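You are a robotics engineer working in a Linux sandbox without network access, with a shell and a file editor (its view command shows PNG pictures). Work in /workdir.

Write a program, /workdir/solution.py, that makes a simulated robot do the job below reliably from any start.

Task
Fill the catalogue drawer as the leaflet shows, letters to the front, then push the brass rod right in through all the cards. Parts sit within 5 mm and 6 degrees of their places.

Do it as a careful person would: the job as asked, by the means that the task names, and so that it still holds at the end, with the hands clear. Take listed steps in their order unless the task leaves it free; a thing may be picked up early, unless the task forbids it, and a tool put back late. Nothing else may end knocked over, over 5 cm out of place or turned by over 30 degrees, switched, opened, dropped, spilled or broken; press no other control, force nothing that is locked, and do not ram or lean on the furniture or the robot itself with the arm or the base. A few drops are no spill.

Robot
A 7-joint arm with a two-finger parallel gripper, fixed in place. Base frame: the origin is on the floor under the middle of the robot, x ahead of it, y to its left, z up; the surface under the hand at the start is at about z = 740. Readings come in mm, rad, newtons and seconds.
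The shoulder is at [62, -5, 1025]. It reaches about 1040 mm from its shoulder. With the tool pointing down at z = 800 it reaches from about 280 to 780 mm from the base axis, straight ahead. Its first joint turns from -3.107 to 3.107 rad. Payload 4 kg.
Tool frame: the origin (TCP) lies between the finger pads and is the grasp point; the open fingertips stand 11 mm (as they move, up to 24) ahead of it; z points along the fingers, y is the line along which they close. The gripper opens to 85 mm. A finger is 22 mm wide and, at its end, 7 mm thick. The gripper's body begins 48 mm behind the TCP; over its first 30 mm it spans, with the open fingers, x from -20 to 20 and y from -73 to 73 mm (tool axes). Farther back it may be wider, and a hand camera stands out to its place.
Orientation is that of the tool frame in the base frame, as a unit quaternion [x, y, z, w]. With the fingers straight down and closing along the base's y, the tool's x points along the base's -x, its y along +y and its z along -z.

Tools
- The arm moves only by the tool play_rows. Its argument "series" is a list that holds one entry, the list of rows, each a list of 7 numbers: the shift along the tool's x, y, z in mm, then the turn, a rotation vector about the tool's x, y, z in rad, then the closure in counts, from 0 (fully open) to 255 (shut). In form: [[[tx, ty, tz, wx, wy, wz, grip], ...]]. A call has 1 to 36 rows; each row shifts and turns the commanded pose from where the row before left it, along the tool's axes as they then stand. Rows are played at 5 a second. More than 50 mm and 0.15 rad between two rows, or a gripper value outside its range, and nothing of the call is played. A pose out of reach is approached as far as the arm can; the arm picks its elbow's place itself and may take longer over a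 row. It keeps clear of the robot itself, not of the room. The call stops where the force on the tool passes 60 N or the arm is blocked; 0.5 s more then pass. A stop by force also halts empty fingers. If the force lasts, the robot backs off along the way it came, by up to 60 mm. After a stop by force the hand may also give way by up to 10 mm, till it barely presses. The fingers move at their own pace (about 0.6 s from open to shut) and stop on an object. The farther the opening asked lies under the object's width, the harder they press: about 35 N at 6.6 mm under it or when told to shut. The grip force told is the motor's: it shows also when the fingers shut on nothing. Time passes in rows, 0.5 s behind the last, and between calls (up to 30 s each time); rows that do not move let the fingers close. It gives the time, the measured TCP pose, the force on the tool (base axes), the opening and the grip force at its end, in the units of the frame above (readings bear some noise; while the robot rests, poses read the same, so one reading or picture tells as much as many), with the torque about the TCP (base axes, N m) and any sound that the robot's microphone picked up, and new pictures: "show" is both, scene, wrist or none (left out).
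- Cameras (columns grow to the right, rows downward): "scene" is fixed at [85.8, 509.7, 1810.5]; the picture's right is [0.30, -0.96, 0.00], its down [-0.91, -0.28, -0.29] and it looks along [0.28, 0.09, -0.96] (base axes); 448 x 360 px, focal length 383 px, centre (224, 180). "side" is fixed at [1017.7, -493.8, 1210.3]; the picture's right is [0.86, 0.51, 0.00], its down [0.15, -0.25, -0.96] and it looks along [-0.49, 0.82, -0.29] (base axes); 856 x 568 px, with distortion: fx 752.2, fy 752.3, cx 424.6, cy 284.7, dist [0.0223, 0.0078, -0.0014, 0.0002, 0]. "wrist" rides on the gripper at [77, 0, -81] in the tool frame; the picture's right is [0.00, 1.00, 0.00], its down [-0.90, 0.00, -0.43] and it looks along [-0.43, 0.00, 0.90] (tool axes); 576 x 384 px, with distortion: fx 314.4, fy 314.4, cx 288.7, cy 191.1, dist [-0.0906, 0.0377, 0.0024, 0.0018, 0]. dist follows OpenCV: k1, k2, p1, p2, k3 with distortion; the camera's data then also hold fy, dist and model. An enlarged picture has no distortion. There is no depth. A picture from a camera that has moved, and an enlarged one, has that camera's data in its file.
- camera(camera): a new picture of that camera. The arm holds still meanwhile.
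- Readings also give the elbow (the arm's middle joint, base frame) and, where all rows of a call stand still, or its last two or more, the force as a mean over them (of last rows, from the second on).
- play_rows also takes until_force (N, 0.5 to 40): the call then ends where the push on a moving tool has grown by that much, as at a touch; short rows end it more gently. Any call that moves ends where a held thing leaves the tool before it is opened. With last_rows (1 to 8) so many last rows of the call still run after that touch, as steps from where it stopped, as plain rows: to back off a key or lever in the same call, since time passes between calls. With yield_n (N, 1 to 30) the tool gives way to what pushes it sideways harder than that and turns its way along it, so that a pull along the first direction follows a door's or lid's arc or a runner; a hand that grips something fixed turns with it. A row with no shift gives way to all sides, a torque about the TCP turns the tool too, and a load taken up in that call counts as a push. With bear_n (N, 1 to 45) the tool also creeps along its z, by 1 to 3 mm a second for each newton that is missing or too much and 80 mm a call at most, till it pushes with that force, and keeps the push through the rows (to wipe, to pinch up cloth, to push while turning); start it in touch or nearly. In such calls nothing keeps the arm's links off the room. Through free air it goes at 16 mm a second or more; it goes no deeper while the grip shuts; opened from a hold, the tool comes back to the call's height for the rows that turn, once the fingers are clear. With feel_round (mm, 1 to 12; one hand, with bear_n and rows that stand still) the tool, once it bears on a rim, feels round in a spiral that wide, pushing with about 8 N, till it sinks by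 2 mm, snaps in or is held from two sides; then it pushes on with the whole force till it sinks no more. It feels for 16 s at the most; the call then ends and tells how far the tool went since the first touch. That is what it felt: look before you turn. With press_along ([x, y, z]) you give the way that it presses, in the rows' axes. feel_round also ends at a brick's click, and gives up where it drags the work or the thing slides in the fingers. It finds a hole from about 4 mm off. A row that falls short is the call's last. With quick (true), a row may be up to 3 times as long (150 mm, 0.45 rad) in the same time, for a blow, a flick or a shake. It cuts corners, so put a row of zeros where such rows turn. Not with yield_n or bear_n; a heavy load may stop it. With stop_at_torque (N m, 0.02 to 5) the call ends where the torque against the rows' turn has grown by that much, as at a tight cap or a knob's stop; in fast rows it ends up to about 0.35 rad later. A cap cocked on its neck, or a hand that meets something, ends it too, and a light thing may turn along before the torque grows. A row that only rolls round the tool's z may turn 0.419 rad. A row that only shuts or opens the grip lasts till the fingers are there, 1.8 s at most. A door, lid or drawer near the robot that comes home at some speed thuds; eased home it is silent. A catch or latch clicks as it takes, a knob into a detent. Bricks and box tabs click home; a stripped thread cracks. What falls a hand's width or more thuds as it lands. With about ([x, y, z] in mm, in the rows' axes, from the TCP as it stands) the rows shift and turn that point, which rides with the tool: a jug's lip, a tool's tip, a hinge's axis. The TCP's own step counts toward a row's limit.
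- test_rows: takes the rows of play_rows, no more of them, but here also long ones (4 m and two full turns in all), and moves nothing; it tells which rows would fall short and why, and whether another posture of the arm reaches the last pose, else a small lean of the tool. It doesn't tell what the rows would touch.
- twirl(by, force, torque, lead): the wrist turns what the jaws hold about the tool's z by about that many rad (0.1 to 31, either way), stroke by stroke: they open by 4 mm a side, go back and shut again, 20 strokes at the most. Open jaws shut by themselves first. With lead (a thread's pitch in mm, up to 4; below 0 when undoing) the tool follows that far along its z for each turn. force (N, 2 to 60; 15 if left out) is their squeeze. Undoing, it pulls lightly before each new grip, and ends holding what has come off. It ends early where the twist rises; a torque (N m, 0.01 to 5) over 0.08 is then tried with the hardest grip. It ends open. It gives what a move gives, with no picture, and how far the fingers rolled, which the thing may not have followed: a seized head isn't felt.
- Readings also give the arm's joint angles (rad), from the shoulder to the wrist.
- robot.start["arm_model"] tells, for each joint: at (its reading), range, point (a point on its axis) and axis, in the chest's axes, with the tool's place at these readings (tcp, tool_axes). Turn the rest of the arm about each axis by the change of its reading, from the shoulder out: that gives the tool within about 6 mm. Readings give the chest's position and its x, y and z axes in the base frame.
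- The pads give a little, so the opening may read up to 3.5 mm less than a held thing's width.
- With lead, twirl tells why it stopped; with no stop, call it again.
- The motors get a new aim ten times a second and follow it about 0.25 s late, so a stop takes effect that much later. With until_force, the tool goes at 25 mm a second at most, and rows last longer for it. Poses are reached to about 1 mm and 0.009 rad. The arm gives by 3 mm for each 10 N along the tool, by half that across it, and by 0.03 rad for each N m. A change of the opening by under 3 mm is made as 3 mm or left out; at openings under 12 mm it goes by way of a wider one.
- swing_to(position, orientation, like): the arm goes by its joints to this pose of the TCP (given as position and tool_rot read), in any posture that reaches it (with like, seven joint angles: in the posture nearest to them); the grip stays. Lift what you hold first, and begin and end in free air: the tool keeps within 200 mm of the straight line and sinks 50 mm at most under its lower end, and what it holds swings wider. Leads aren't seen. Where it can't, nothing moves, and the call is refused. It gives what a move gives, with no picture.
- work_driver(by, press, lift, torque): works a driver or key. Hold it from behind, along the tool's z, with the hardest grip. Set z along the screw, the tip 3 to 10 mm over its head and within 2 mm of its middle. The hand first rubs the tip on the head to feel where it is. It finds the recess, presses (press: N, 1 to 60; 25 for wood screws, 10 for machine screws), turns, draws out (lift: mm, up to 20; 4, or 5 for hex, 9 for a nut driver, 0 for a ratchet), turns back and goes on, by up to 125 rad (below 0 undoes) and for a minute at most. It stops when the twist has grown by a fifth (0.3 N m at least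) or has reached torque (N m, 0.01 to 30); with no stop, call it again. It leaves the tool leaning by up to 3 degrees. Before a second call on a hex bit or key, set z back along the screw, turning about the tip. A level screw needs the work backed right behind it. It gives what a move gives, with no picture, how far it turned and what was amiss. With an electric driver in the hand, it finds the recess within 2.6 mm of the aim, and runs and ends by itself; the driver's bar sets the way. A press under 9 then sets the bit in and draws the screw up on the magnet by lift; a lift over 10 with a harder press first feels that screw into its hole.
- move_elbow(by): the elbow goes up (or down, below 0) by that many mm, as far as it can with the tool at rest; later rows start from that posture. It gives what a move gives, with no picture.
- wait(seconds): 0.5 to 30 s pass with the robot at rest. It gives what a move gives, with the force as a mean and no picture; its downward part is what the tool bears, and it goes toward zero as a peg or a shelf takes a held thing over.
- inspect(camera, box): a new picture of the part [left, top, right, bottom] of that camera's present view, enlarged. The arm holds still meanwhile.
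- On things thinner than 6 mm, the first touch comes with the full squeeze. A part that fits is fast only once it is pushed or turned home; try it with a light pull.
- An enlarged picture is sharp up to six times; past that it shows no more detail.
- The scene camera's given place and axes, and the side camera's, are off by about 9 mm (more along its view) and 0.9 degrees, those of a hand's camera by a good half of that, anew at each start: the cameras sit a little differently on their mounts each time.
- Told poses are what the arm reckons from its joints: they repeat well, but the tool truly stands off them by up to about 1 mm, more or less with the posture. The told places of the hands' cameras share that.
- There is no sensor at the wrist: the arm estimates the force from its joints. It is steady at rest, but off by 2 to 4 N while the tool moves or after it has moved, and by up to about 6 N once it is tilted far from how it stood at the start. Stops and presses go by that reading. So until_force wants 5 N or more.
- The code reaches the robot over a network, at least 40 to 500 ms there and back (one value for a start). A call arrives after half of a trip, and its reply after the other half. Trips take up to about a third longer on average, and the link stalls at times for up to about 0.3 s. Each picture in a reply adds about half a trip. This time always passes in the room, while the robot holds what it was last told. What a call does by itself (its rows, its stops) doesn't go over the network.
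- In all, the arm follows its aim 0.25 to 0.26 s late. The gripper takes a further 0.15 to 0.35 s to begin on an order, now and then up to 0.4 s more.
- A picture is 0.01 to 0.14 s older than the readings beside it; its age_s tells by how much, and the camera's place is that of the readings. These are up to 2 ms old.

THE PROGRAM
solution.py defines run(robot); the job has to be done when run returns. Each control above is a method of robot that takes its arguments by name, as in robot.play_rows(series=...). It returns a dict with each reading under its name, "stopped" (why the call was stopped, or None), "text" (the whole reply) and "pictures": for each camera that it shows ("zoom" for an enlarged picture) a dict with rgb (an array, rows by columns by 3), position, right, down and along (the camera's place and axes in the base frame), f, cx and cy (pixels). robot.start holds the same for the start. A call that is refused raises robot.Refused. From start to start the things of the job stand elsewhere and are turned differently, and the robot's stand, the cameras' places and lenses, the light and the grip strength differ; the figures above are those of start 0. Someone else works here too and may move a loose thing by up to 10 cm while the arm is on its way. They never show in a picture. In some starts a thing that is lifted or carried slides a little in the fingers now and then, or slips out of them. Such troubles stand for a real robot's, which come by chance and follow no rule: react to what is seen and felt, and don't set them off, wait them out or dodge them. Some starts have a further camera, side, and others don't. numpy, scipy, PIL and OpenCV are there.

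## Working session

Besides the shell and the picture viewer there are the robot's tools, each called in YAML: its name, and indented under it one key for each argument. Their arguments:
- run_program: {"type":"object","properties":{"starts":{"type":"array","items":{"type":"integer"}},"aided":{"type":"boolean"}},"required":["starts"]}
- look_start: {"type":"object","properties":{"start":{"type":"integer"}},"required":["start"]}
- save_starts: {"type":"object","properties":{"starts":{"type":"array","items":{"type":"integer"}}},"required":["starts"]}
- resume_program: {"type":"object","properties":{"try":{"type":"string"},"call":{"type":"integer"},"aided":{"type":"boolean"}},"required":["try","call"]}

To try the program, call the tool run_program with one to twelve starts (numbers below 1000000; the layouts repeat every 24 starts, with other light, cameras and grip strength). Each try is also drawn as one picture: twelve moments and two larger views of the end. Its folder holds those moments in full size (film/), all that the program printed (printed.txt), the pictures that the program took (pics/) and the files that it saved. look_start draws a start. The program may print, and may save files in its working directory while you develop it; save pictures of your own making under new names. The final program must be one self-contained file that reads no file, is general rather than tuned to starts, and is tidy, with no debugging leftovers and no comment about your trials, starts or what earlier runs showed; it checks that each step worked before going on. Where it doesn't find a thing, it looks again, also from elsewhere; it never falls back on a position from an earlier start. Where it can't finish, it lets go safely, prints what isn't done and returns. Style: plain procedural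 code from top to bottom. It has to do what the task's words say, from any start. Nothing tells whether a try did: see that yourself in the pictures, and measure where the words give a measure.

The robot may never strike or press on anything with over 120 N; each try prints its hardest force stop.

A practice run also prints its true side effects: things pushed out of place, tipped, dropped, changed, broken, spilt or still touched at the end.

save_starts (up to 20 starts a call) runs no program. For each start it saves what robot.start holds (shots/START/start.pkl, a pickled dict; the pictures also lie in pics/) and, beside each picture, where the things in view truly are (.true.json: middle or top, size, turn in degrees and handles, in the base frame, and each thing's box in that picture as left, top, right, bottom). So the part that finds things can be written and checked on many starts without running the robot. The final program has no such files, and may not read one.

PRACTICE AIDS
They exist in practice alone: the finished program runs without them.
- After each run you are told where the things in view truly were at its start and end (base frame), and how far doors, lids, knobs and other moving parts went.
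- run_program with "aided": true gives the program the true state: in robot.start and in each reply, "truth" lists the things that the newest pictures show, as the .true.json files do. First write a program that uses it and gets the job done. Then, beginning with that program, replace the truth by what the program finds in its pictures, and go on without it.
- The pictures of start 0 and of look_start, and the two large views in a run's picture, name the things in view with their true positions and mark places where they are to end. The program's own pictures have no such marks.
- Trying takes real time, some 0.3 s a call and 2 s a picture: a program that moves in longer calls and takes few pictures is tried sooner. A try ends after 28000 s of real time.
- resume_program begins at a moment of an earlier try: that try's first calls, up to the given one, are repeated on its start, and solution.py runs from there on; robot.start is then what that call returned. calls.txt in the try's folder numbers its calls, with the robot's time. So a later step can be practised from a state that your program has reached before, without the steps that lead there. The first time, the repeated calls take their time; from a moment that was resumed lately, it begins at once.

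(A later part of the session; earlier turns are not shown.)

```bash
cd /workdir && sed -n 1011,1480p solution.py
```

```text
    points = np.vstack([lattice([-11, 0, 11], [inner, inner + 7], [tip]),
                        lattice([-11, 0, 11], [inner, inner + 12.5], [tip - 7, tip - 21, tip - 35])])
    return np.vstack([points, points * [1, -1, 1]])


def body_points(width):
    """Points on the rest of the hand: links, camera, the box opposite it and the wrist."""
    inner, round_ = width / 2, np.radians(np.arange(0, 360, 45))
    return np.vstack([lattice([-19, 19], np.linspace(-inner - 27, inner + 27, 7), [tip_ahead(width) - 44]),
                      lattice([-20, 20], [-min(inner + 45, 73), min(inner + 45, 73)], [-58]),
                      lattice([-20, 20], [-28, -9, 9, 28], [-48]),
                      lattice([60, 72, 84, 96], [-28, -9, 9, 28], [-68]), lattice([-58], [-28, -9, 9, 28], [-72, -110]),
                      *(np.column_stack([50 * np.cos(round_), 50 * np.sin(round_), [z] * 8]) for z in (-110, -310))])


def spare_height(poses, points, relief):
    """For one or many poses of the hand: how far the lowest of its points stays above the relief."""
    points = points @ np.swapaxes(poses[0], -1, -2) + poses[1][..., None, :]
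    return (points[..., 2] - relief[cell_of(points)]).min(-1)


def spare_reach(poses):
    """For one or many poses of the hand: how far, in mm, the arm stays from its limits."""
    fingers = poses[0][..., 2]
    wrist = poses[1] - WRIST_BACK * fingers - SHOULDER
    far = np.linalg.norm(wrist, axis=-1)
    drop = np.arccos(np.clip((far ** 2 + FOREARM ** 2 - UPPER_ARM ** 2) / (2 * far * FOREARM), -1, 1))
    slope, side = np.arcsin(wrist[..., 2] / far) - drop, np.arctan2(wrist[..., 1], wrist[..., 0])
    forearm = np.stack([np.cos(slope) * np.cos(side), np.cos(slope) * np.sin(side), np.sin(slope)], -1)
    bend = np.degrees(np.arccos(np.clip((forearm * fingers).sum(-1), -1, 1)))
    return np.minimum(np.minimum(722 - far, far - 255), 4 * (117 - bend))


# ---------------------------------------------------------------- planning

def grip_pose(R, contact, depth, width):
    """The hand's pose with its fingertips this far past the contact, once it has shut to this width."""
    return R, np.array(contact, float) + (depth - tip_ahead(width)) * R[:, 2]


def push_pose(face, height):
    """In the drawer's frame: the open fingers' edges against a pack's back, this far above the floor."""
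    R = hand_axes(-90, 13)
    return R, np.array([0, face, FLOOR + height]) - R @ [-11, 0, tip_ahead(50)]


def rod_grip():
    """In the rod's frame: the shaft in the fingertips, and the camera on the side of the rod's tip.

    Off its rests the rod is pinched shallowly. Each miss moves the grip along the shaft, to get clear of the rails.
    """
    misses = len(table["missed"])
    on_rests = abs(things["rod"][1][2] - BOARD - ROD_RESTS) < 3 and misses < 2
    pitch, depth = (10, 11) if on_rests else (ROD_SAG, 3.6)
    return grip_pose(hand_axes(-90, -pitch), (0, ROD_HALF - 84 - 7 * ((misses + 1) % 7), 0), depth, 5)


def knob_push(depth):
    """In the drawer's frame: the shut fingers' edges against the knob of a rod that is this far in."""
    R = hand_axes(-90, -3)
    return R, np.array([0, FRONT_OUT + depth - 2 * ROD_HALF, 6]) - R @ [11, 0, tip_ahead(0)]


def rod_at(depth):
    """In the drawer's frame: the rod with its tip this far in."""
    return np.eye(3), np.array([0, FRONT_OUT + depth - ROD_HALF, HOLE_HIGH])


def without(name, scene=things):
    return {other: pose for other, pose in scene.items() if other != name}


def chain_all(poses, pose):
    return poses[0] @ pose[0], poses[0] @ pose[1] + poses[1]


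def footprint(margin=0.0):
    """Points that cover the drawer's underside."""
    return lattice(np.linspace(-1, 1, 14) * (75.5 + margin), np.linspace(-1, 1, 17) * (BACK_OUT + margin), [0])


def drawer_margins(poses):
    """For many poses of the drawer: about the least room, in mm, that any later step would have."""
    def least(chart, points):
        return chart[cell_of(points @ np.swapaxes(poses[0], 1, 2) + poses[1][:, None])].min(1)

    lane = lattice([0], np.arange(FRONT_OUT - 250, FRONT_OUT, 10), [0])
    push = chain_all(poses, push_pose(FRONT_IN + 5 * PACK_THICK + 22, 10))
    room, aside = distance_from(~table["free"]) - 3 * distance_from(table["free"]), distance_from(table["clutter"])
    margins = np.array([least(room, footprint()), least(aside, footprint()) - 20, least(aside, lane) - 28,
                        spare_reach(push), spare_reach(chain_all(poses, knob_push(50))) - 15,
                        spare_height(push, body_points(50), relief_with({})) / 2.5])
    return -4 * np.logaddexp.reduce(-margins / 4)


def drawer_place():
    """A place for the drawer with room and reach for every step, and its margin in mm."""
    middle = azimuth(things["drawer"][1])
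    choices = lattice(middle + np.arange(-20, 20.1, 1), np.arange(440, 621, 8), np.arange(-44, 45, 4))
    side, far, skew = choices.T
    places = np.column_stack([SHOULDER[0] + far * np.cos(np.radians(side)),
                              SHOULDER[1] + far * np.sin(np.radians(side)), np.full(len(far), TABLE)])
    axes = Rotation.from_rotvec(np.outer(np.radians(side + skew - 90), UP)).as_matrix()
    margins = drawer_margins((axes, places))
    best = np.argmax(np.minimum(margins, 20) - 0.05 * np.abs(skew) + 0.02 * far)
    return (axes[best], places[best]), margins[best]


def drawer_plans(goal, heading):
    """The ways to carry the drawer to the goal by a side wall with the hand at this heading: (cost, grip, route)."""
    start, bare = things["drawer"], relief_with(without("drawer"))
    choices = lattice(range(-30, 31, 10), [-67.5, 67.5], [-35, -15, 10, 35])
    poses = [grip_pose(hand_axes(heading, pitch), (x, y, RIM), 30, 8) for pitch, x, y in choices]
    R, p = (np.array(part) for part in zip(*poses))
    ways = (R, p), np.full(len(p), 35), np.full(len(p), 8), np.abs(choices[:, 2] + 15) / 25
    rolls = [nearest_angle(bearing(pose[0][:, 0]) + heading - azimuth(pose[1]) - 180) for pose in (start, goal)]
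    swing = rolls[1] - rolls[0] + azimuth(goal[1]) - azimuth(start[1])
    costs = np.abs(rolls).sum() / 60 + sum(grip_costs(ways, pose, (relief_with({**things, "drawer": pose}), bare))
                                           for pose in (start, goal))
    inward = -turn("z", azimuth(goal[1]))[:, 0]
    for pivot in (point + drawn * inward for point in np.linspace(start[1], goal[1], 7) for drawn in (0, 40, 80)):
        route = ([(start[0], point) for point in np.linspace(start[1], pivot, 6)]
                 + [(turn("z", angle) @ start[0], pivot) for angle in np.linspace(0, swing, 25)]
                 + [(goal[0], point) for point in np.linspace(pivot, goal[1], 6)])
        heights = np.array([bare[cell_of(at(pose, footprint(3)))] for pose in route]) - TABLE
        route = [raised(pose, min(heights.max() + 10, 125)) for pose in route]
        reach = np.min([spare_reach((pose[0] @ R, at(pose, p))) for pose in route], axis=0)
        total = np.where(reach > 6, costs, np.inf) + (heights.max() + heights.mean()) / 30
        yield total.min() + np.linalg.norm(pivot - goal[1]) / 500, poses[np.argmin(total)], route


def drawer_plan(goal):
    """A grip and a route that bring the drawer to the goal or, failing that, part of the way."""
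    R, p = things["drawer"]
    swing = nearest_angle(bearing(goal[0][:, 0]) - bearing(R[:, 0]))
    steps = [(turn("z", turned * swing) @ R, p + gone * (goal[1] - p))
             for gone in (1, 0.7, 0.4) for turned in (1, 0.5, 0)]
    for step in [goal] + [step for step in steps if table["free"][cell_of(at(step, footprint(4)))].all()]:
        cost, grip, route = min((plan for heading in (-90, 90) for plan in drawer_plans(step, heading)),
                                key=lambda plan: plan[0])
        if np.isfinite(cost):
            return grip, route
    raise Trouble("the drawer stands where the hand cannot take it")


def place_in_drawer(name):
    """In the drawer's frame: where a pack or the follower belongs."""
    index = list(PACKS).index(name) if name in PACKS else len(PACKS)
    half = (PACK_THICK if name in PACKS else FOLLOWER_THICK) / 2
    return np.eye(3), np.array([0, FRONT_IN + index * PACK_THICK + half, FLOOR])


def grips(name):
    """The ways to hold a pack or the follower: poses in its frame, openings, held widths and costs."""
    half, high = (PACK_THICK / 2, PACK_HIGH) if name in PACKS else (FOLLOWER_THICK / 2, FOLLOWER_HIGH)
    ways = []
    for pitch in range(-60, 61, 5):
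        sine, cosine = abs(np.sin(np.radians(pitch))), np.cos(np.radians(pitch))
        if name == "follower" and abs(pitch) <= 30:
            ways += [(grip_pose(hand_axes(heading, pitch), (0, 0, 93), 12, 22), 45, 22,
                      0.3 * abs(np.sin(np.radians(heading + 90)))) for heading in range(0, 360, 15)]
        for heading, x in ((heading, x) for heading in (0, 180) for x in (-52, -38, 0, 38, 52)):
            R = hand_axes(heading, pitch)
            deep = 29 if name in PACKS and PACKS[name][0] else 25
            ways.append((grip_pose(R, (x, 0, high - deep + 11 * sine + 10 * cosine), 10, 2 * half), 2 * half + 28,
                         2 * half, 2.5 * (x / 38) ** 4))
            for side, low in ((side, low) for side in (-90, 90) for low in (3, 14.5) if low < half and abs(x) < 50):
                contact = turn("x", side) @ [x, 0, low + 11 * sine - half] + [0, 0, high / 2]
                ways.append((grip_pose(turn("x", side) @ R, contact, 0, high), 85, high, 1 + abs(x) / 40 + low / 15))
    body, top = np.reshape(SHAPES[name]["boxes"][0], (3, 2)), np.reshape(SHAPES[name]["boxes"][-1], (3, 2))
    top[2, 0] = high

    def touches(box, points, margin):
        return ((points > box[:, 0] - margin) & (points < box[:, 1] + margin)).all(1).any()

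    ways = [way for way in ways
            if not any(touches(box, at(way[0], body_points(way[2])[14:]), 6) for box in (body, top))
            and not (way[1] == 85 and touches(top, at(way[0], finger_points(way[2] + 2)), 7))]
    poses, openings, widths, costs = zip(*ways)
    return tuple(np.array(part) for part in zip(*poses)), np.array(openings), np.array(widths), np.array(costs)


def grip_costs(ways, pose, relief, in_drawer=False):
    """What each way to hold a thing costs with the thing in this pose; infinite where it is not possible.

    A thing on end is held across its height only at the top, where the fingers cannot catch under a knob or tab.
    """
    R, p = pose[0] @ ways[0][0], at(pose, ways[0][1])
    lean, reach = np.degrees(np.arccos(np.clip(-R[:, 2, 2], -1, 1))), spare_reach((R, p))
    misses = sum((np.linalg.norm(p - place, axis=1) < 25) & (R[:, :, 2] @ axes[:, 2] > 0.95)
                 for axes, place in table["missed"])
    costs, possible = np.full(len(p), np.inf), (lean < (26 if in_drawer else 61)) & (reach > 6) & (misses < 2)
    possible &= (ways[1] < 85) | (p[:, 2] - pose[1][2] > 30 * abs(pose[0][2, 0]) - 10)
    for opening in set(ways[1]):
        some = np.flatnonzero(possible & (ways[1] == opening))
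        if in_drawer and opening > 50:
            continue
        hands = R[some], p[some]
        fingers = spare_height(hands, finger_points(34 if in_drawer else opening - 1), relief[1])
        body = spare_height(hands, body_points(opening)[14 * in_drawer:], relief[0])
        clear = (body > 3) & ((fingers > 1) | (in_drawer and opening == 50))
        cost = (lean[some] / 30) ** 2 + 1.5 * np.exp(-reach[some] / 12) + 2 * np.exp(-np.maximum(body, 0) / 8)
        wrist = hands[1] - WRIST_BACK * hands[0][:, :, 2] - SHOULDER
        wound = -(wrist[:, :2] * hands[0][:, :2, 0]).sum(1) / np.hypot(wrist[:, 0], wrist[:, 1])
        cost += np.maximum(np.abs(bearing(wrist.T)) - 80, 0) / 6 + 15 * np.maximum(wound - 0.75, 0)
        costs[some[clear]] = (cost + ways[3][some] / 2 + 5 * np.abs(R[some, 2, 1]))[clear]
    return costs


def resting_places(name, relief, near):
    """Poses in which a thing could be set down on the bare table, the nearest first."""
    room = distance_from(relief > TABLE + 1)
    spots = [SHOULDER * [1, 1, 0] + far * turn("z", side)[:, 0]
             for far in range(440, 800, 30) for side in np.arange(-90, 150, 3.0)]
    spots = [spot for spot in spots if all(np.linalg.norm(spot[:2] - place[:2]) > 70 for place in table["tried"])]
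    places = []
    for R, lift in lies(name, True):
        outer = extent(name, (R, np.zeros(3)))
        low, high = outer.min(0), outer.max(0)
        under = lattice(np.linspace(low[0], high[0], 7), np.linspace(low[1], high[1], 7), [0])
        for yaw in range(0, 360, 15):
            places += [(turn("z", yaw) @ R, spot + (TABLE + lift) * UP) for spot in spots if room[cell_of(spot)] > 18
                       and room[cell_of(under @ turn("z", yaw).T + spot)].min() > 18]
    places.sort(key=lambda place: np.linalg.norm(place[1] - near))
    return places[:2500]


def place_aside(name, opening):
    """Where the held thing is best set down, as it is held now."""
    relief, (R, p) = relief_with(things), inverse(held[name])
    way = (R[None], p[None]), np.array([opening]), None, np.zeros(1)
    places = resting_places(name, relief, arm["pose"][1])
    costs = [grip_costs(way, place, (relief, relief))[0] + np.linalg.norm(place[1] - arm["pose"][1]) / 300
             for place in places]
    if not np.isfinite(costs).any():
        raise Trouble(f"there is no room to set the {name} down")
    return places[np.argmin(costs)]


def choose_grip(name):
    """How to take a thing next, or None if it cannot be taken where it lies.

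    Returns the grip, the opening, the width, and a place to set the thing down if it needs a new grip.
    """
    ways, relief = grips(name), reliefs_with(without(name))
    here = grip_costs(ways, things[name], relief)
    direct = to_go = grip_costs(ways, chain(things["drawer"], place_in_drawer(name)), relief, True)
    rest = None
    if (here + direct).min() > 6:
        places = resting_places(name, relief[0], things[name][1])
        costs = np.array([grip_costs(ways, place, relief) + np.linalg.norm(place[1] - things[name][1]) / 300
                          for place in places]).reshape(-1, len(here))
        for _ in range(4 if places else 0):
            via = costs + (costs + to_go).min(1, keepdims=True) + 4
            to_go = np.minimum(direct, via.min(0))
    best = np.argmin(here + to_go)
    if np.isinf(here[best] + to_go[best]):
        return None
    if to_go[best] < direct[best]:
        rest = places[np.argmin(via[:, best])]
    return (ways[0][0][best], ways[0][1][best]), ways[1][best], ways[2][best], rest


def shove_plans(name):
    """The ways to slide a thing into the open with the shut fingers, as (cost, the hand's first pose, its shift)."""
    (R, p), ways, relief = things[name], grips(name), reliefs_with(without(name))
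    body = at((R, p), lattice(*(np.linspace(*span, 6) for span in np.reshape(SHAPES[name]["boxes"][0], (3, 2)))))
    middle, outward = body.mean(0), turn("z", azimuth(p))
    ground = np.maximum(body[:, 2], min(relief[0][cell_of(middle)], RAILS)) + 2
    inland, room = distance_from(~table["top"]), distance_from(relief[0] > RAILS)
    choices = lattice(range(0, 46, 15), range(0, 360, 90), [18, 30, 42], [-8, -2, 3])
    for axis, sign, far in lattice(range(3), [-1, 1], [45, 90]).astype(int):
        heading = bearing(sign * R[:, axis])
        way = turn("z", heading)[:, 0]
        rear = middle + ((body - middle) @ way).min() * way
        tried = any(np.linalg.norm(rear - 18 * way - place) < 25 for place in table["tried"])
        if abs(R[2, axis]) > 0.7 or inland[cell_of(middle + far * way)] < 95 or tried:
            continue
        poses = [grip_pose(outward @ turn("y", -lean) @ outward.T @ hand_axes(heading + roll),
                           rear - gap * way + height * UP, 0, 0) for lean, roll, gap, height in choices]
        hands = tuple(map(np.array, zip(*poses))), np.ones(len(poses)), None, choices[:, 2:].sum(1) / 10
        costs = np.max([grip_costs(hands, (np.eye(3), np.zeros(3)), reliefs_with(things)),
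                        *(grip_costs(hands, (np.eye(3), gone * way), relief) for gone in range(20, far + 31, 20))], 0)
        blocked = [np.mean(relief[0][cell_of(body + gone * way)] > ground) for gone in np.linspace(0, far, 7)]
        then = min(grip_costs(ways, (R, p + far * way), relief).min(), 20)
        cost = costs.min() + then + 150 * (max(blocked) - blocked[0]) + 6 * (axis > 0)
        if np.isfinite(cost):
            best = np.argmin(costs)
            yield cost - room[cell_of(middle + far * way)] / 50, poses[best], (far + choices[best, 2] - 11) * way


# ---------------------------------------------------------------- looking

def look_at(robot, target, views, distance):
    """Pictures of a place; a view is a heading, counted from the way out from the robot, and a slant."""
    pictures = []
    for heading, slant in views:
        pose = overhead(viewpoint(target, azimuth(target) + heading, slant, distance))
        for _ in range(40):
            if "relief" not in table or spare_height(pose, body_points(85), table["relief"]) > 15:
                break
            pose = pose[0], pose[1] + 0.03 * (SHOULDER + 450 * turn("z", table["bearing"])[:, 0] - pose[1])
        travel(robot, pose, width=None if held else 85)
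        pictures.append(snap(robot))
    return pictures


def table_spot(side, far):
    """A spot of the table, by its distance from the robot and its bearing from where the fixed camera is aimed."""
    return np.r_[(SHOULDER + far * turn("z", table["bearing"] + side)[:, 0])[:2], TABLE]


def survey(robot, views):
    """Pictures of the whole working area."""
    pictures = []
    for side, far, heading, slant in views:
        pictures += look_at(robot, table_spot(side, far), [(heading, slant)], 495)
    return pictures


def sightings(pictures, guess):
    """The pictures that show the drawer well near the guess, as (merit, the pose that it has there, picture)."""
    found = []
    for picture in pictures:
        trial = {"drawer": guess}
        shift_search([picture], "drawer", trial, 30)
        worth = merit([picture], "drawer", trial, LEVEL, (6, 4, 3, 2, 1.5, 1))
        if worth > 0.55:
            found.append((worth, trial["drawer"], picture))
    return found


def rough_drawer(pictures):
    """The drawer's pose on which the pictures agree best, or None."""
    guesses = [along_sight(picture, pose, TABLE) for _, pose, _, picture in glimpses(pictures, "drawer", {})[:10]]
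    seen = max((sightings(pictures, guess) for guess in guesses), default=[],
               key=lambda seen: sum(worth - 0.45 for worth, _, _ in seen))
    if not seen:
        return None
    _, pose, picture = max(seen, key=lambda item: item[0])
    return along_sight(picture, pose, TABLE)


def fit_mount(pictures, drawer, least):
    """Find the camera's seat on its mount and the drawer's exact pose. True if the views agree well enough on them."""
    for depth in (0, 15, -15):
        mount[:] = 0, 0, depth, 0, 0, 0
        rows, places = [np.hstack([np.eye(3) / 8, np.zeros((3, 2))])], [np.zeros(3)]
        for _, pose, picture in sightings(pictures, drawer):
            rows.append(np.hstack([eye(picture)[0], -np.eye(3)[:, :2]]) / 2)
            places.append((TABLE * UP - pose[1]) / 2)
        things["drawer"] = drawer
        if len(rows) > 2:
            solved = np.linalg.lstsq(np.vstack(rows), np.concatenate(places), rcond=None)[0]
            mount[:3] += solved[:3]
            things["drawer"] = drawer[0], np.r_[solved[3:], TABLE]
        share = fit(pictures, things, {"drawer": RESTING}, (8, 6, 5, 4, 3, 2, 1.5, 1, 1), True)["drawer"][0]
        if share > least:
            return True
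    mount[:] = 0
    return False


def calibrate(robot):
    """Find the drawer, and from several views of it how the hand camera sits on its mount. Returns the pictures."""
    for count, least in enumerate((0.74, 0.66, 0.6)):
        pictures = survey(robot, sum(SURVEYS[:count + 1], []))
        drawer = rough_drawer(pictures)
        if not drawer:
            continue
        across = turn("z", azimuth(drawer[1]))
        for side, heading in ((1, 100), (-1, 260)):
            pictures += look_at(robot, drawer[1] + across @ [-70, 110 * side, 0], [(heading, 15)], 400)
        pictures += look_at(robot, drawer[1] + 40 * UP, [(180, 8)], 230)
        if fit_mount(pictures, drawer, least):
            return [{key: value for key, value in picture.items() if isinstance(key, str)} for picture in pictures]
    raise Trouble("the drawer was not found")


def best_pose(pictures, name, target):
    """The likeliest pose of a thing near the target, or None if nothing there looks like it."""
    def likeliest(found):
        near = [(worth, pose) for worth, pose in found if np.linalg.norm((pose[1] - target)[:2]) < 200]
        return next(((worth, pose) for worth, pose in sorted(near, key=lambda item: -item[0])
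                     if name not in PACKS or pack_like(pictures, pose, things) == name), (0, None))

    worth, pose = likeliest(candidates(pictures, name, things))
    if name != "drawer" and worth < (0.42 if name == "rod" else 0.7):
        tilted = tumbled(pictures, name, things) if "relief" in table else []
        worth, pose = likeliest(candidates(pictures, name, things, True) + [(w - 0.05, p) for w, p in tilted])
    return pose if worth > (0.33 if name in PACKS else 0.5 if name == "drawer" else 0.42) else None


def find_near(robot, name, place, distance):
    """Look for a thing round a place from three sides, and again if it is off to one side. True if it is there."""
    slant = 28 if name == "rod" else 10
    for _ in range(2):
        target = np.r_[place[:2], TABLE + 30]
        pictures = look_at(robot, target, [(250, slant), (110, slant), (20, 30)], distance)
        for other in [other for other, pose in things.items() if np.linalg.norm(pose[1] - target) < 180]:
            if not still_there(pictures, other, things) and other == "drawer":
                before = things.pop("drawer")
                things["drawer"] = best_pose(pictures, "drawer", before[1]) or before
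        pose = best_pose(pictures, name, target)
        if pose is None:
            return False
        place, distance = at(pose, [0, 0, 40 * (name != "rod")]), 330
        if np.linalg.norm((place - target)[:2]) < 75:
            break
    things[name] = pose
    return True


def find(robot, name, pictures=()):
    """Look for a thing where it was last seen, then all over the table."""
    if name in things and find_near(robot, name, things.pop(name)[1], 330):
        return
    for views in SURVEYS:
        pictures, tried = pictures or survey(robot, views), []
        for fallen in (False, True):
            found = candidates(pictures, name, things, fallen)
            for worth, (_, place) in found[:2]:
                likely = worth > (0.05 if name == "rod" else 0.33)
                if likely and all(np.linalg.norm(place - other) > 60 for other in tried):
                    tried.append(place)
                    if find_near(robot, name, place, 290):
                        return
        pictures = ()
    for side, far in lattice([-4, 14, -22, 32, -40], [520, 680]):
        if find_near(robot, name, table_spot(side, far), 380):
            return
    raise Trouble(f"the {name} was not found")


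def take_stock(robot):
    """Find the drawer, the packs and, if it shows, the follower, and chart the table."""
    pictures = calibrate(robot)
    for name in [*PACKS, "follower"]:
        found = candidates(pictures, name, things)
        best, place = found[0] if found else (0, None)
        rivals = [pose for worth, pose in found if worth >= best - 0.12 and not same_place(pose, place)]
        if best > 0.58 and (name == "follower" or not rivals):
            things[name] = place
    fit(pictures, things, {name: RESTING for name in things}, (2, 1.5, 1, 1), True)
    chart_table(pictures)
    for name in PACKS:
        if name not in things:
            find(robot, name, pictures)
            chart_table(pictures)


def still_there(pictures, name, scene):
    """Place a resting thing anew by its edges. True if it shows about where it was."""
    trials = [dict(scene), dict(scene)]
    shift_search(pictures, name, trials[1])
    worths = [merit(pictures, name, trial, RESTING, (3, 2, 1.5, 1, 1), 0) for trial in trials]
    if max(worths) > 0.44:
        scene[name] = trials[int(worths[1] > worths[0] + 0.03)][name]
    return max(worths) > 0.44


def view_drawer(robot, hand, width=None):
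    """Go to a pose that is given in the drawer's frame, and place the drawer anew from there.

    Returns the picture, or None if the hand did not get there with what it holds.
    """
    for searched in (False, True):
        if not travel(robot, within_reach(chain(things["drawer"], hand)), width=width) and held:
            return None
        picture = snap(robot)
```

```bash
cd /workdir && sed -n 1481,1951p solution.py
```

```text
        if still_there([picture], "drawer", things) or searched:
            return picture
        find(robot, "drawer")


def in_hand(picture, name):
    """Find out how far the held thing has sunk or turned between the pads. True if it shows."""
    pads = shifted(arm["pose"], z=8)
    down = local((pads[0], np.zeros(3)), -UP) * [1, 0, 1]
    down /= np.linalg.norm(down)
    before = chain(inverse(pads), chain(arm["pose"], held[name]))
    slips, loose, rolling = lattice(range(0, 26, 5), [0, -7, 7, -14, 14, -22, 22], [0], [0]), PINCHED, 0.02
    if name == "follower" and arm["width"] < 25:
        slips, loose, rolling = lattice([0, 7], [0, -6, 6, -13, 13], [0, -7, 7, -15, 15], [0, -4, 4]), BY_KNOB, 0.01
    best = -9, None
    for slip, play, bonus in [((0, 0, 0, 0), HELD_FAST, 0.08)] + [(slip, loose, 0) for slip in slips]:
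        sunk, turned, twisted, rolled = slip
        slipped = chain((turn("y", turned), sunk * down + rolled * ACROSS), (before[0] @ turn("z", twisted), before[1]))
        trial = {**things, name: chain(pads, slipped)}
        share, count = fit([picture], trial, {name: play}, (4, 3, 2, 1.5, 1, 0.7))[name]
        R, shift = chain(chain(inverse(pads), trial[name]), inverse(before))
        odd = np.linalg.norm(shift - max(0.0, shift @ down) * down)
        worth = share * count / (count + 12) + bonus - 0.004 * angle_between(np.eye(3), R) - rolling * odd
        if worth > best[0]:
            best = worth, trial[name]
    if best[0] > 0.35:
        held[name], picture["carried"][name] = chain(inverse(arm["pose"]), best[1]), best[1]
    return best[0] > 0.35


def shaft_point(picture, pose, along):
    """A point of the rod's axis, from the shaft's place and width in an enlarged picture; None if it is unclear."""
    across = np.arange(-6, 6.01, 0.03)
    strip = lattice(across, along + np.linspace(-1.5, 1.5, 25), [0]).reshape(25, -1, 3)
    pixels = project(picture, at(pose, strip))
    if pixels[..., 1].min() < 2 or pixels[..., 1].max() > len(picture["image"]) - 3:
        return None
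    yellow = tints(colours_at(picture, pixels).mean(0)) @ [1, 0, -1]
    slope, across = yellow[4:] - yellow[:-4], across[2:-2]
    edges = []
    for way in (1, -1):
        rise, places = way * slope[::way], across[::way]
        first = np.argmax(rise > 0.12)
        peak = first + np.argmax(rise[first:first + 12])
        foot = np.flatnonzero(rise[:peak] < rise[peak] / 2)
        if not first or not len(foot):
            return None
        edges.append(np.interp(rise[peak] / 2, rise[foot[-1]:foot[-1] + 2], places[foot[-1]:foot[-1] + 2]))
    if not 3.6 < edges[1] - edges[0] < 7.5:
        return None
    origin = eye(picture)[1]
    sight = at(pose, [np.mean(edges), along, 0]) - origin
    apparent = 5.08 + 0.2 * abs(sight @ pose[0][:, 1]) / np.linalg.norm(sight)
    return origin + sight * apparent / np.ptp(edges)


def rod_in_hand(robot):
    """Find out how the held rod's free end lies, from above. True if it can be led into the hole like that."""
    pose, points = chain(arm["pose"], held["rod"]), []
    for middle in local(pose, arm["pose"][1])[1] + np.array([33, 53, 73]):
        picture = snap(robot, 6, at(pose, [0, middle, 0]))
        points += [shaft_point(picture, pose, along) for along in middle + np.arange(-9, 9.1, 3)]
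    points = local(pose, np.reshape([point for point in points if point is not None], (-1, 3)))
    if len(points) < 8:
        return False
    rise, height = theilslopes(points[:, 2], points[:, 1] - ROD_HALF, method="joint")[:2]
    drift, side = theilslopes(points[:, 0], points[:, 1] - ROD_HALF, method="joint")[:2]
    if abs(np.median(points[:, 2])) < 1.5:
        rise = height = 0.0
    R = turn("z", -np.degrees(drift)) @ turn("x", np.degrees(rise))
    held["rod"] = chain(held["rod"], (R, [side, ROD_HALF, height] - ROD_HALF * R[:, 1]))
    return -0.2 < held["rod"][0][2, 1] < 0.35


# ---------------------------------------------------------------- handling

def pick_up(robot, name, grip, opening, width):
    """Look at a thing on the way down to it, and take it. True if it is between the fingers."""
    def above(height):
        R, p = chain(things[name], grip)
        way = UP - R[2, 1] * R[:, 1]
        return R, p + height * way / np.linalg.norm(way)

    table["missed"].append(above(0))
    if not travel(robot, overhead(shifted(above(0), z=-80)), width=opening):
        return False
    if not still_there([snap(robot)], name, things):
        return False
    move(robot, above(45))
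    if not still_there([snap(robot)], name, things):
        return False
    goal = above(0)
    move(robot, above(42))
    if not move(robot, goal, step=5, touch=12):
        move(robot, raised(arm["aim"], 1.5))
    if np.linalg.norm(arm["pose"][1] - goal[1]) < 5 and width - 4.5 < jaws(robot, SHUT) < width + 2.5:
        held[name] = inverse(grip)
        del things[name], table["missed"][-1]
        return True
    jaws(robot, opening)
    move(robot, above(50), step=15)
    return False


def let_go(robot, opening):
    """Open the fingers, note where that leaves the held thing, and rise clear of it."""
    for name in list(held):
        things[name] = chain(arm["pose"], held.pop(name))
    jaws(robot, opening)
    move(robot, raised(arm["aim"], 45), step=15)


def lay_down(robot, opening):
    """Lower what the hand holds, just where it is, until it rests on something, and let go."""
    if holding():
        points = np.vstack([finger_points(opening), *(extent(name, held[name]) for name in held)])
        move(robot, raised(arm["aim"], TABLE - at(arm["aim"], points)[:, 2].min()), step=5, touch=8)
    let_go(robot, opening)


def carrying(name, pose):
    """The hand's pose that puts the held thing at this pose."""
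    return chain(pose, inverse(held[name]))


def in_drawer(x, y, z, tilt=0.0):
    """A pose given in the drawer's frame, tilted to one side."""
    return chain(things["drawer"], (turn("y", tilt), np.array([x, y, z], float)))


def place_drawer(robot):
    """Turn and shift the empty drawer so that every later step has room and is within reach."""
    for _ in range(4):
        goal, margin = drawer_place()
        present = drawer_margins((things["drawer"][0][None], things["drawer"][1][None]))[0]
        if present > min(margin, 16) - 7:
            return
        grip, route = drawer_plan(goal)
        if pick_up(robot, "drawer", grip, 35, 8):
            lift = route[0][1][2] - TABLE
            if move(robot, raised(arm["aim"], lift), *(carrying("drawer", pose) for pose in route),
                    step=15, swing=5, about=held["drawer"][1]):
                move(robot, raised(arm["aim"], min(0, 25 - lift)), step=15, touch=12)
            lay_down(robot, 35)
        locate_drawer(robot)
    raise Trouble("the drawer could not be brought within reach")


def locate_drawer(robot):
    """Place the drawer anew after it has been moved."""
    things["drawer"] = turn("z", bearing(things["drawer"][0][:, 0])), np.r_[things["drawer"][1][:2], TABLE]
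    picture = look_at(robot, things["drawer"][1] + 40 * UP, [(180, -5)], 260)[0]
    if not still_there([picture], "drawer", things):
        find(robot, "drawer")


def set_down(robot, name, place, opening):
    """Put the held thing down on the table, to take it in another way. False if it has been dropped."""
    for _ in range(3):
        if not holding():
            break
        place = place or place_aside(name, opening)
        if travel(robot, carrying(name, raised(place, 45))):
            in_hand(snap(robot), name)
            move(robot, carrying(name, raised(place, 25)), step=10, touch=10)
            move(robot, carrying(name, raised(place, -1)), step=4, touch=8)
            break
        table["tried"].append(place[1])
        place = None
    kept = holding() and same_place(place or things["drawer"], chain(arm["pose"], held[name]))
    if kept:
        let_go(robot, opening)
        things[name] = place
    else:
        lay_down(robot, opening)
    return kept


def aim_over_drawer(robot, name, y):
    """Hold the thing over its place, and find out how it and the drawer lie. False if it cannot go in like that."""
    picture = view_drawer(robot, carrying(name, (np.eye(3), np.array([0, y, PACK_HIGH + 45]))))
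    if not picture or not holding() or not in_hand(picture, name):
        return False
    return carrying(name, things["drawer"])[0][2, 2] < -0.85


def lower_in(robot, name):
    """Lower the held thing into the drawer, one corner first, and let go. True if it went in.

    Where it catches on the rim, the other corner leads, with a wider sweep to the side.
    """
    place = place_in_drawer(name)[1][1]
    high, low = (place + 8, place + 0.3) if name == "follower" else (place + (18 if stowed else 36),) * 2
    for sweep in (1.0, -1.4, 1.8):
        if not aim_over_drawer(robot, name, high):
            break
        tilt, dip = 5.0 * np.sign(sweep), HALF_WIDE * np.sin(np.radians(5.0))
        away, close = -1.5 * sweep, 1.2 * sweep
        way = [in_drawer(away, high, FLOOR + PACK_HIGH + 14, tilt), in_drawer(away, high, RIM + dip + 14, tilt),
               in_drawer(away, low, RIM + dip + 4, tilt), in_drawer(away, low, RIM + dip - 4, tilt),
               in_drawer(close, low, RIM - dip + 3, tilt), in_drawer(sweep, low, RIM - dip - 3, tilt),
               in_drawer(0, low + 0.5, RIM - 20)]
        way = [carrying(name, pose) for pose in way]
        move(robot, way[0], step=15)
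        move(robot, *way[1:], step=4, touch=10)
        for _ in range(3):
            if not holding() or not in_hand(snap(robot), name):
                break
            R, (_, _, height) = chain(inverse(things["drawer"]), chain(arm["pose"], held[name]))
            if height + HALF_WIDE * abs(R[2, 0]) > RIM - 10:
                break
            standing = carrying(name, in_drawer(0, low + 0.5, FLOOR - 0.5))
            if move(robot, standing, step=4, touch=10) or height < FLOOR + 4:
                let_go(robot, 29 if name in PACKS else 32)
                things[name] = in_drawer(0, low, FLOOR)
                return True
        move(robot, raised(arm["aim"], 50), step=10)
    return False


def gap_before(robot, name):
    """Look into the drawer: how far the thing stands behind its place, or None if it does not stand there."""
    relative = chain(inverse(things["drawer"]), things[name])
    picture = view_drawer(robot, viewpoint(relative[1] + 60 * UP, -90, 22, 215), 50)
    things[name] = chain(things["drawer"], relative)
    there = still_there([picture], name, things)
    side, gap, _ = local(things["drawer"], things[name][1]) - place_in_drawer(name)[1]
    return gap if there and gap > -4 and abs(side) < 4 else None


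def push_forward(robot, name, gap):
    """Slide a pack up to the one before it: low down, where there is room for that, so that it does not tip."""
    back = place_in_drawer(name)[1][1] + PACK_THICK / 2
    last = name == list(PACKS)[-1]

    def hand(face, lift=0.0):
        pose = grip_pose(hand_axes(0), (0, face + 12.5, FLOOR + 44), 0, 0) if last else push_pose(face, 10)
        return chain(things["drawer"], raised(pose, lift))

    if not travel(robot, hand(back + gap + 4, 90 - 40 * last), width=0 if last else 50):
        return
    if move(robot, hand(back + gap + 4), step=5, touch=12):
        move(robot, hand(back - 1.5), step=3)
        move(robot, hand(back + 5), step=10)
    move(robot, raised(arm["aim"], 100), step=25)


def join_drawer(name, gap):
    """Count a stowed thing as part of the drawer's shape from now on."""
    origin, boxes = place_in_drawer(name)[1], SHAPES[name]["boxes"]
    _, _, _, back, _, top = boxes[0]
    SHAPES["drawer"]["boxes"] += [tuple(box + origin.repeat(2)) for box in boxes]
    SHAPES["drawer"]["edges"].append([origin + [x, back + gap, top] for x in (-HALF_WIDE, HALF_WIDE)])
    stowed.append(name)


def seat(robot, name):
    """Close the gap before a thing in the drawer. True if it stands in its place."""
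    for _ in range(4):
        gap = gap_before(robot, name)
        if gap is None:
            return False
        if gap < 1.8 or name == "follower":
            join_drawer(name, gap)
            del things[name]
            return True
        push_forward(robot, name, gap)
        things[name] = chain(things["drawer"], place_in_drawer(name))
    raise Trouble(f"the {name} does not slide into its place")


def fell_into_place(name):
    """True if the thing stands or leans forward in the drawer, the right way round, so that it can be slid home."""
    R, (side, gap, height) = chain(inverse(chain(things["drawer"], place_in_drawer(name))), things[name])
    square = R[0, 0] if name in PACKS else abs(R[0, 0])
    leans = name in list(PACKS)[:-1] and 0.1 < -R[1, 2] < 0.7
    if square < 0.99 or abs(side) > 4 or not -4 < height < 4 + 8 * leans:
        return False
    if not leans:
        things[name] = shifted(chain(things["drawer"], place_in_drawer(name)), y=gap)
    return leans and gap < 70 or R[2, 2] > 0.99 and -4 < gap < 34


def shove(robot, name):
    """Slide a thing that the fingers cannot get round to a more open place, if there is a way."""
    _, start, shift = min(shove_plans(name), key=lambda plan: plan[0], default=(None,) * 3)
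    if not start:
        return
    table["tried"].append(at(start, [0, 0, tip_ahead(0)]))
    if travel(robot, raised(start, 45), width=0) and move(robot, start, step=5, touch=10):
        move(robot, (start[0], start[1] + shift), step=4, touch=10)
        things[name] = things[name][0], things[name][1] + arm["pose"][1] - start[1]
        move(robot, (start[0], arm["aim"][1] - 0.12 * shift), step=6)
    move(robot, raised(arm["aim"], 60), step=15)


def carry_in(robot, name):
    """Take a thing and lower it into the drawer, with new grips on the way if need be. True if it went in."""
    for _ in range(5):
        plan = choose_grip(name)
        if not plan:
            shove(robot, name)
            break
        grip, opening, width, rest = plan
        if not pick_up(robot, name, grip, opening, width):
            break
        move(robot, raised(arm["aim"], 25), step=10)
        if not rest and lower_in(robot, name):
            return True
        if not set_down(robot, name, rest, opening):
            break
    return False


def stow(robot, name):
    """Bring a pack or the follower to its place in the drawer."""
    table.update(tried=[], missed=[])
    for attempt in range(12):
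        if attempt or name not in things:
            find(robot, name)
        if (fell_into_place(name) or carry_in(robot, name)) and seat(robot, name):
            return
    raise Trouble(f"the {name} could not be put in its place")


def resistance(before):
    """By how much the push back from the drawer has grown since the earlier reading."""
    return (before - arm["force"]) @ things["drawer"][0][:, 1]


def slide_back(robot):
    """Push the filled drawer away from the table's edge, so that the rod is handled over the table."""
    room = distance_from(relief_with(without("drawer")) > TABLE + 1)
    body = lattice(np.linspace(-75.5, 75.5, 9), [-40, 0, 50, BACK_OUT], [0])
    R = hand_axes(-90, -10)

    def hand(far, lift=0.0):
        return chain(things["drawer"], (R, np.array([0, FRONT_OUT + far, 12 + lift]) - R @ [11, 0, tip_ahead(85)]))

    far = 0
    while (far < 200 and not table["free"][cell_of(at(things["drawer"], [0, far - 330, 0]))]
           and room[cell_of(at(things["drawer"], body + (far + 5) * BACK))].min() > 8
           and room[cell_of(at(things["drawer"], [[x, far + 130, 0] for x in (-70, 0, 70)]))].min() > 4):
        far += 5
    if far > 15 and travel(robot, hand(-12, 110), width=85):
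        if move(robot, hand(-12, 30), step=20) and move(robot, hand(-12), step=5, touch=12):
            move(robot, hand(far), step=5, touch=15)
            move(robot, shifted(arm["aim"], x=-12), step=6)
        move(robot, raised(arm["aim"], 110), step=25)
        things["drawer"] = shifted(things["drawer"], y=far)
    locate_drawer(robot)


def start_rod(robot):
    """Lead the held rod's tip through the drawer's front and the first packs, and let go. True if it went in."""
    def hand(depth, lift=0.0):
        return carrying("rod", chain(things["drawer"], raised(rod_at(depth), lift)))

    for offset in (0, -2.5, 2.5, 0, -5, 5):
        picture = view_drawer(robot, carrying("rod", raised(rod_at(25), 150)))
        if not picture or not holding():
            break
        if not move(robot, hand(-14, 125), hand(-14, 40), step=20) or not move(robot, hand(-14, 12), step=5, touch=12):
            break
        if not rod_in_hand(robot) or at(hand(0), CAMERA_FOOT)[2] < TABLE + FRONT_HIGH + 2:
            break
        move(robot, hand(-14, offset), hand(-5, offset), step=5, touch=12)
        free = arm["force"]
        move(robot, hand(11, offset), step=4, touch=12)
        if not holding():
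            break
        if resistance(free) < 3:
            for depth in (30, 48, 66):
                move(robot, hand(depth, offset / 2), step=4, touch=12)
            let_go(robot, 28)
            return True
        move(robot, hand(-14, offset), step=8)
    return False


def carry_rod(robot):
    """Take the rod and start it in its hole, or else lay it back where it was. True if it went in."""
    if not pick_up(robot, "rod", rod_grip(), 26, 5):
        return False
    taken = arm["aim"]
    move(robot, raised(taken, 25), step=8)
    if start_rod(robot):
        return True
    travel(robot, raised(taken, 70))
    lay_down(robot, 28)
    return False


def rod_depth(robot, expected):
    """Look at the drawer's front: how far the rod is in, or None if it does not stick in the hole."""
    target = np.array([0, FRONT_OUT - min(60, ROD_HOME - expected), 30])
    hand = viewpoint(target, -90, -12, 290)
    if abs(posture(chain(things["drawer"], hand))[0]) > 95:
        hand = viewpoint(target, 90, 12, 290)
    picture = view_drawer(robot, hand, 85)
    scene = {**things, "rod": chain(things["drawer"], rod_at(expected))}
    slide_to_knob([picture], scene, np.arange(10, ROD_HOME + 3, 0.5) - expected)
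    depth = local(things["drawer"], scene["rod"][1])[1] + ROD_HALF - FRONT_OUT
    return depth if colour_error([picture], "rod", scene) < 4 else None


def push_rod(robot, depth):
    """Push the rod on by its knob until the drawer begins to slide along."""
    def hand(depth, lift=0.0):
        return chain(things["drawer"], raised(knob_push(depth), lift))

    if not travel(robot, hand(depth - 8, 110), width=0) or not move(robot, hand(depth - 8, 35), step=20):
        return
    if move(robot, hand(depth - 8), step=5, touch=12):
        free = arm["force"]
        for depth in np.linspace(depth, ROD_HOME + 5, 2 + int((ROD_HOME - depth) / 25))[1:]:
            move(robot, hand(depth), step=4, touch=15)
            if resistance(free) > 3.5:
                break
        move(robot, hand(depth - 15), step=10)
    move(robot, raised(arm["aim"], 110), step=25)


def thread_rod(robot):
    """Push the rod right in, through all the cards."""
    table["missed"].clear()
    slide_back(robot)
    for _ in range(10):
        find(robot, "rod")
        side, along, height = local(things["rod"], at(things["drawer"], [0, FRONT_OUT, HOLE_HIGH]))
        if np.hypot(side, height) < 14 and abs(along) < ROD_HALF - 10:
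            depth = ROD_HALF - along
        else:
            depth = rod_depth(robot, 66) if carry_rod(robot) else None
        for _ in range(4):
            if depth is None:
                break
            push_rod(robot, depth)
            depth = rod_depth(robot, ROD_HOME)
            if depth is not None and depth > ROD_HOME - 3.5:
                stowed.append("rod")
                return
    raise Trouble("the rod could not be pushed home")


def give_up(robot):
    """Lower what the hand holds until it rests, let go and rise."""
    try:
        lay_down(robot, arm["width"] + 12)
        move(robot, overhead(raised(arm["aim"], 40)))
    except robot.Refused as refusal:
        print("The hand could not be withdrawn:", refusal)


def run(robot):
    note(robot.start)
    wrist, fixed = robot.start["pictures"]["wrist"], robot.start["pictures"]["scene"]
    arm.update(grip=0.0, frame=wrist["rgb"].shape[1::-1], focal=wrist["f"])
    along = np.array(fixed["along"])
    table["bearing"] = azimuth(fixed["position"] + along * (TABLE - fixed["position"][2]) / along[2])
    try:
        take_stock(robot)
        place_drawer(robot)
        for name in [*PACKS, "follower"]:
            stow(robot, name)
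        thread_rod(robot)
        print("The drawer is filled and the rod is home.")
    except (Trouble, robot.Refused) as trouble:
        give_up(robot)
        print(f"Stopped: {trouble}. Not in place:", ", ".join(name for name in [*PACKS, "follower", "rod"]
                                                              if name not in stowed))
```

```bash
cd /workdir && cp solution.py final_v1.py; ls -d */ | head -30; ls runs 2>/dev/null | tail -5; ls tries 2>/dev/null | tail -5
```

```text
__pycache__/
dev/
pics/
runs/
shots/
src/
src_ctx6/
src_ctx7/
src_ctx8a/
src_ctx8b/
start0/
037_start117
038_start107
038_start111
038_start112
038_start117
```

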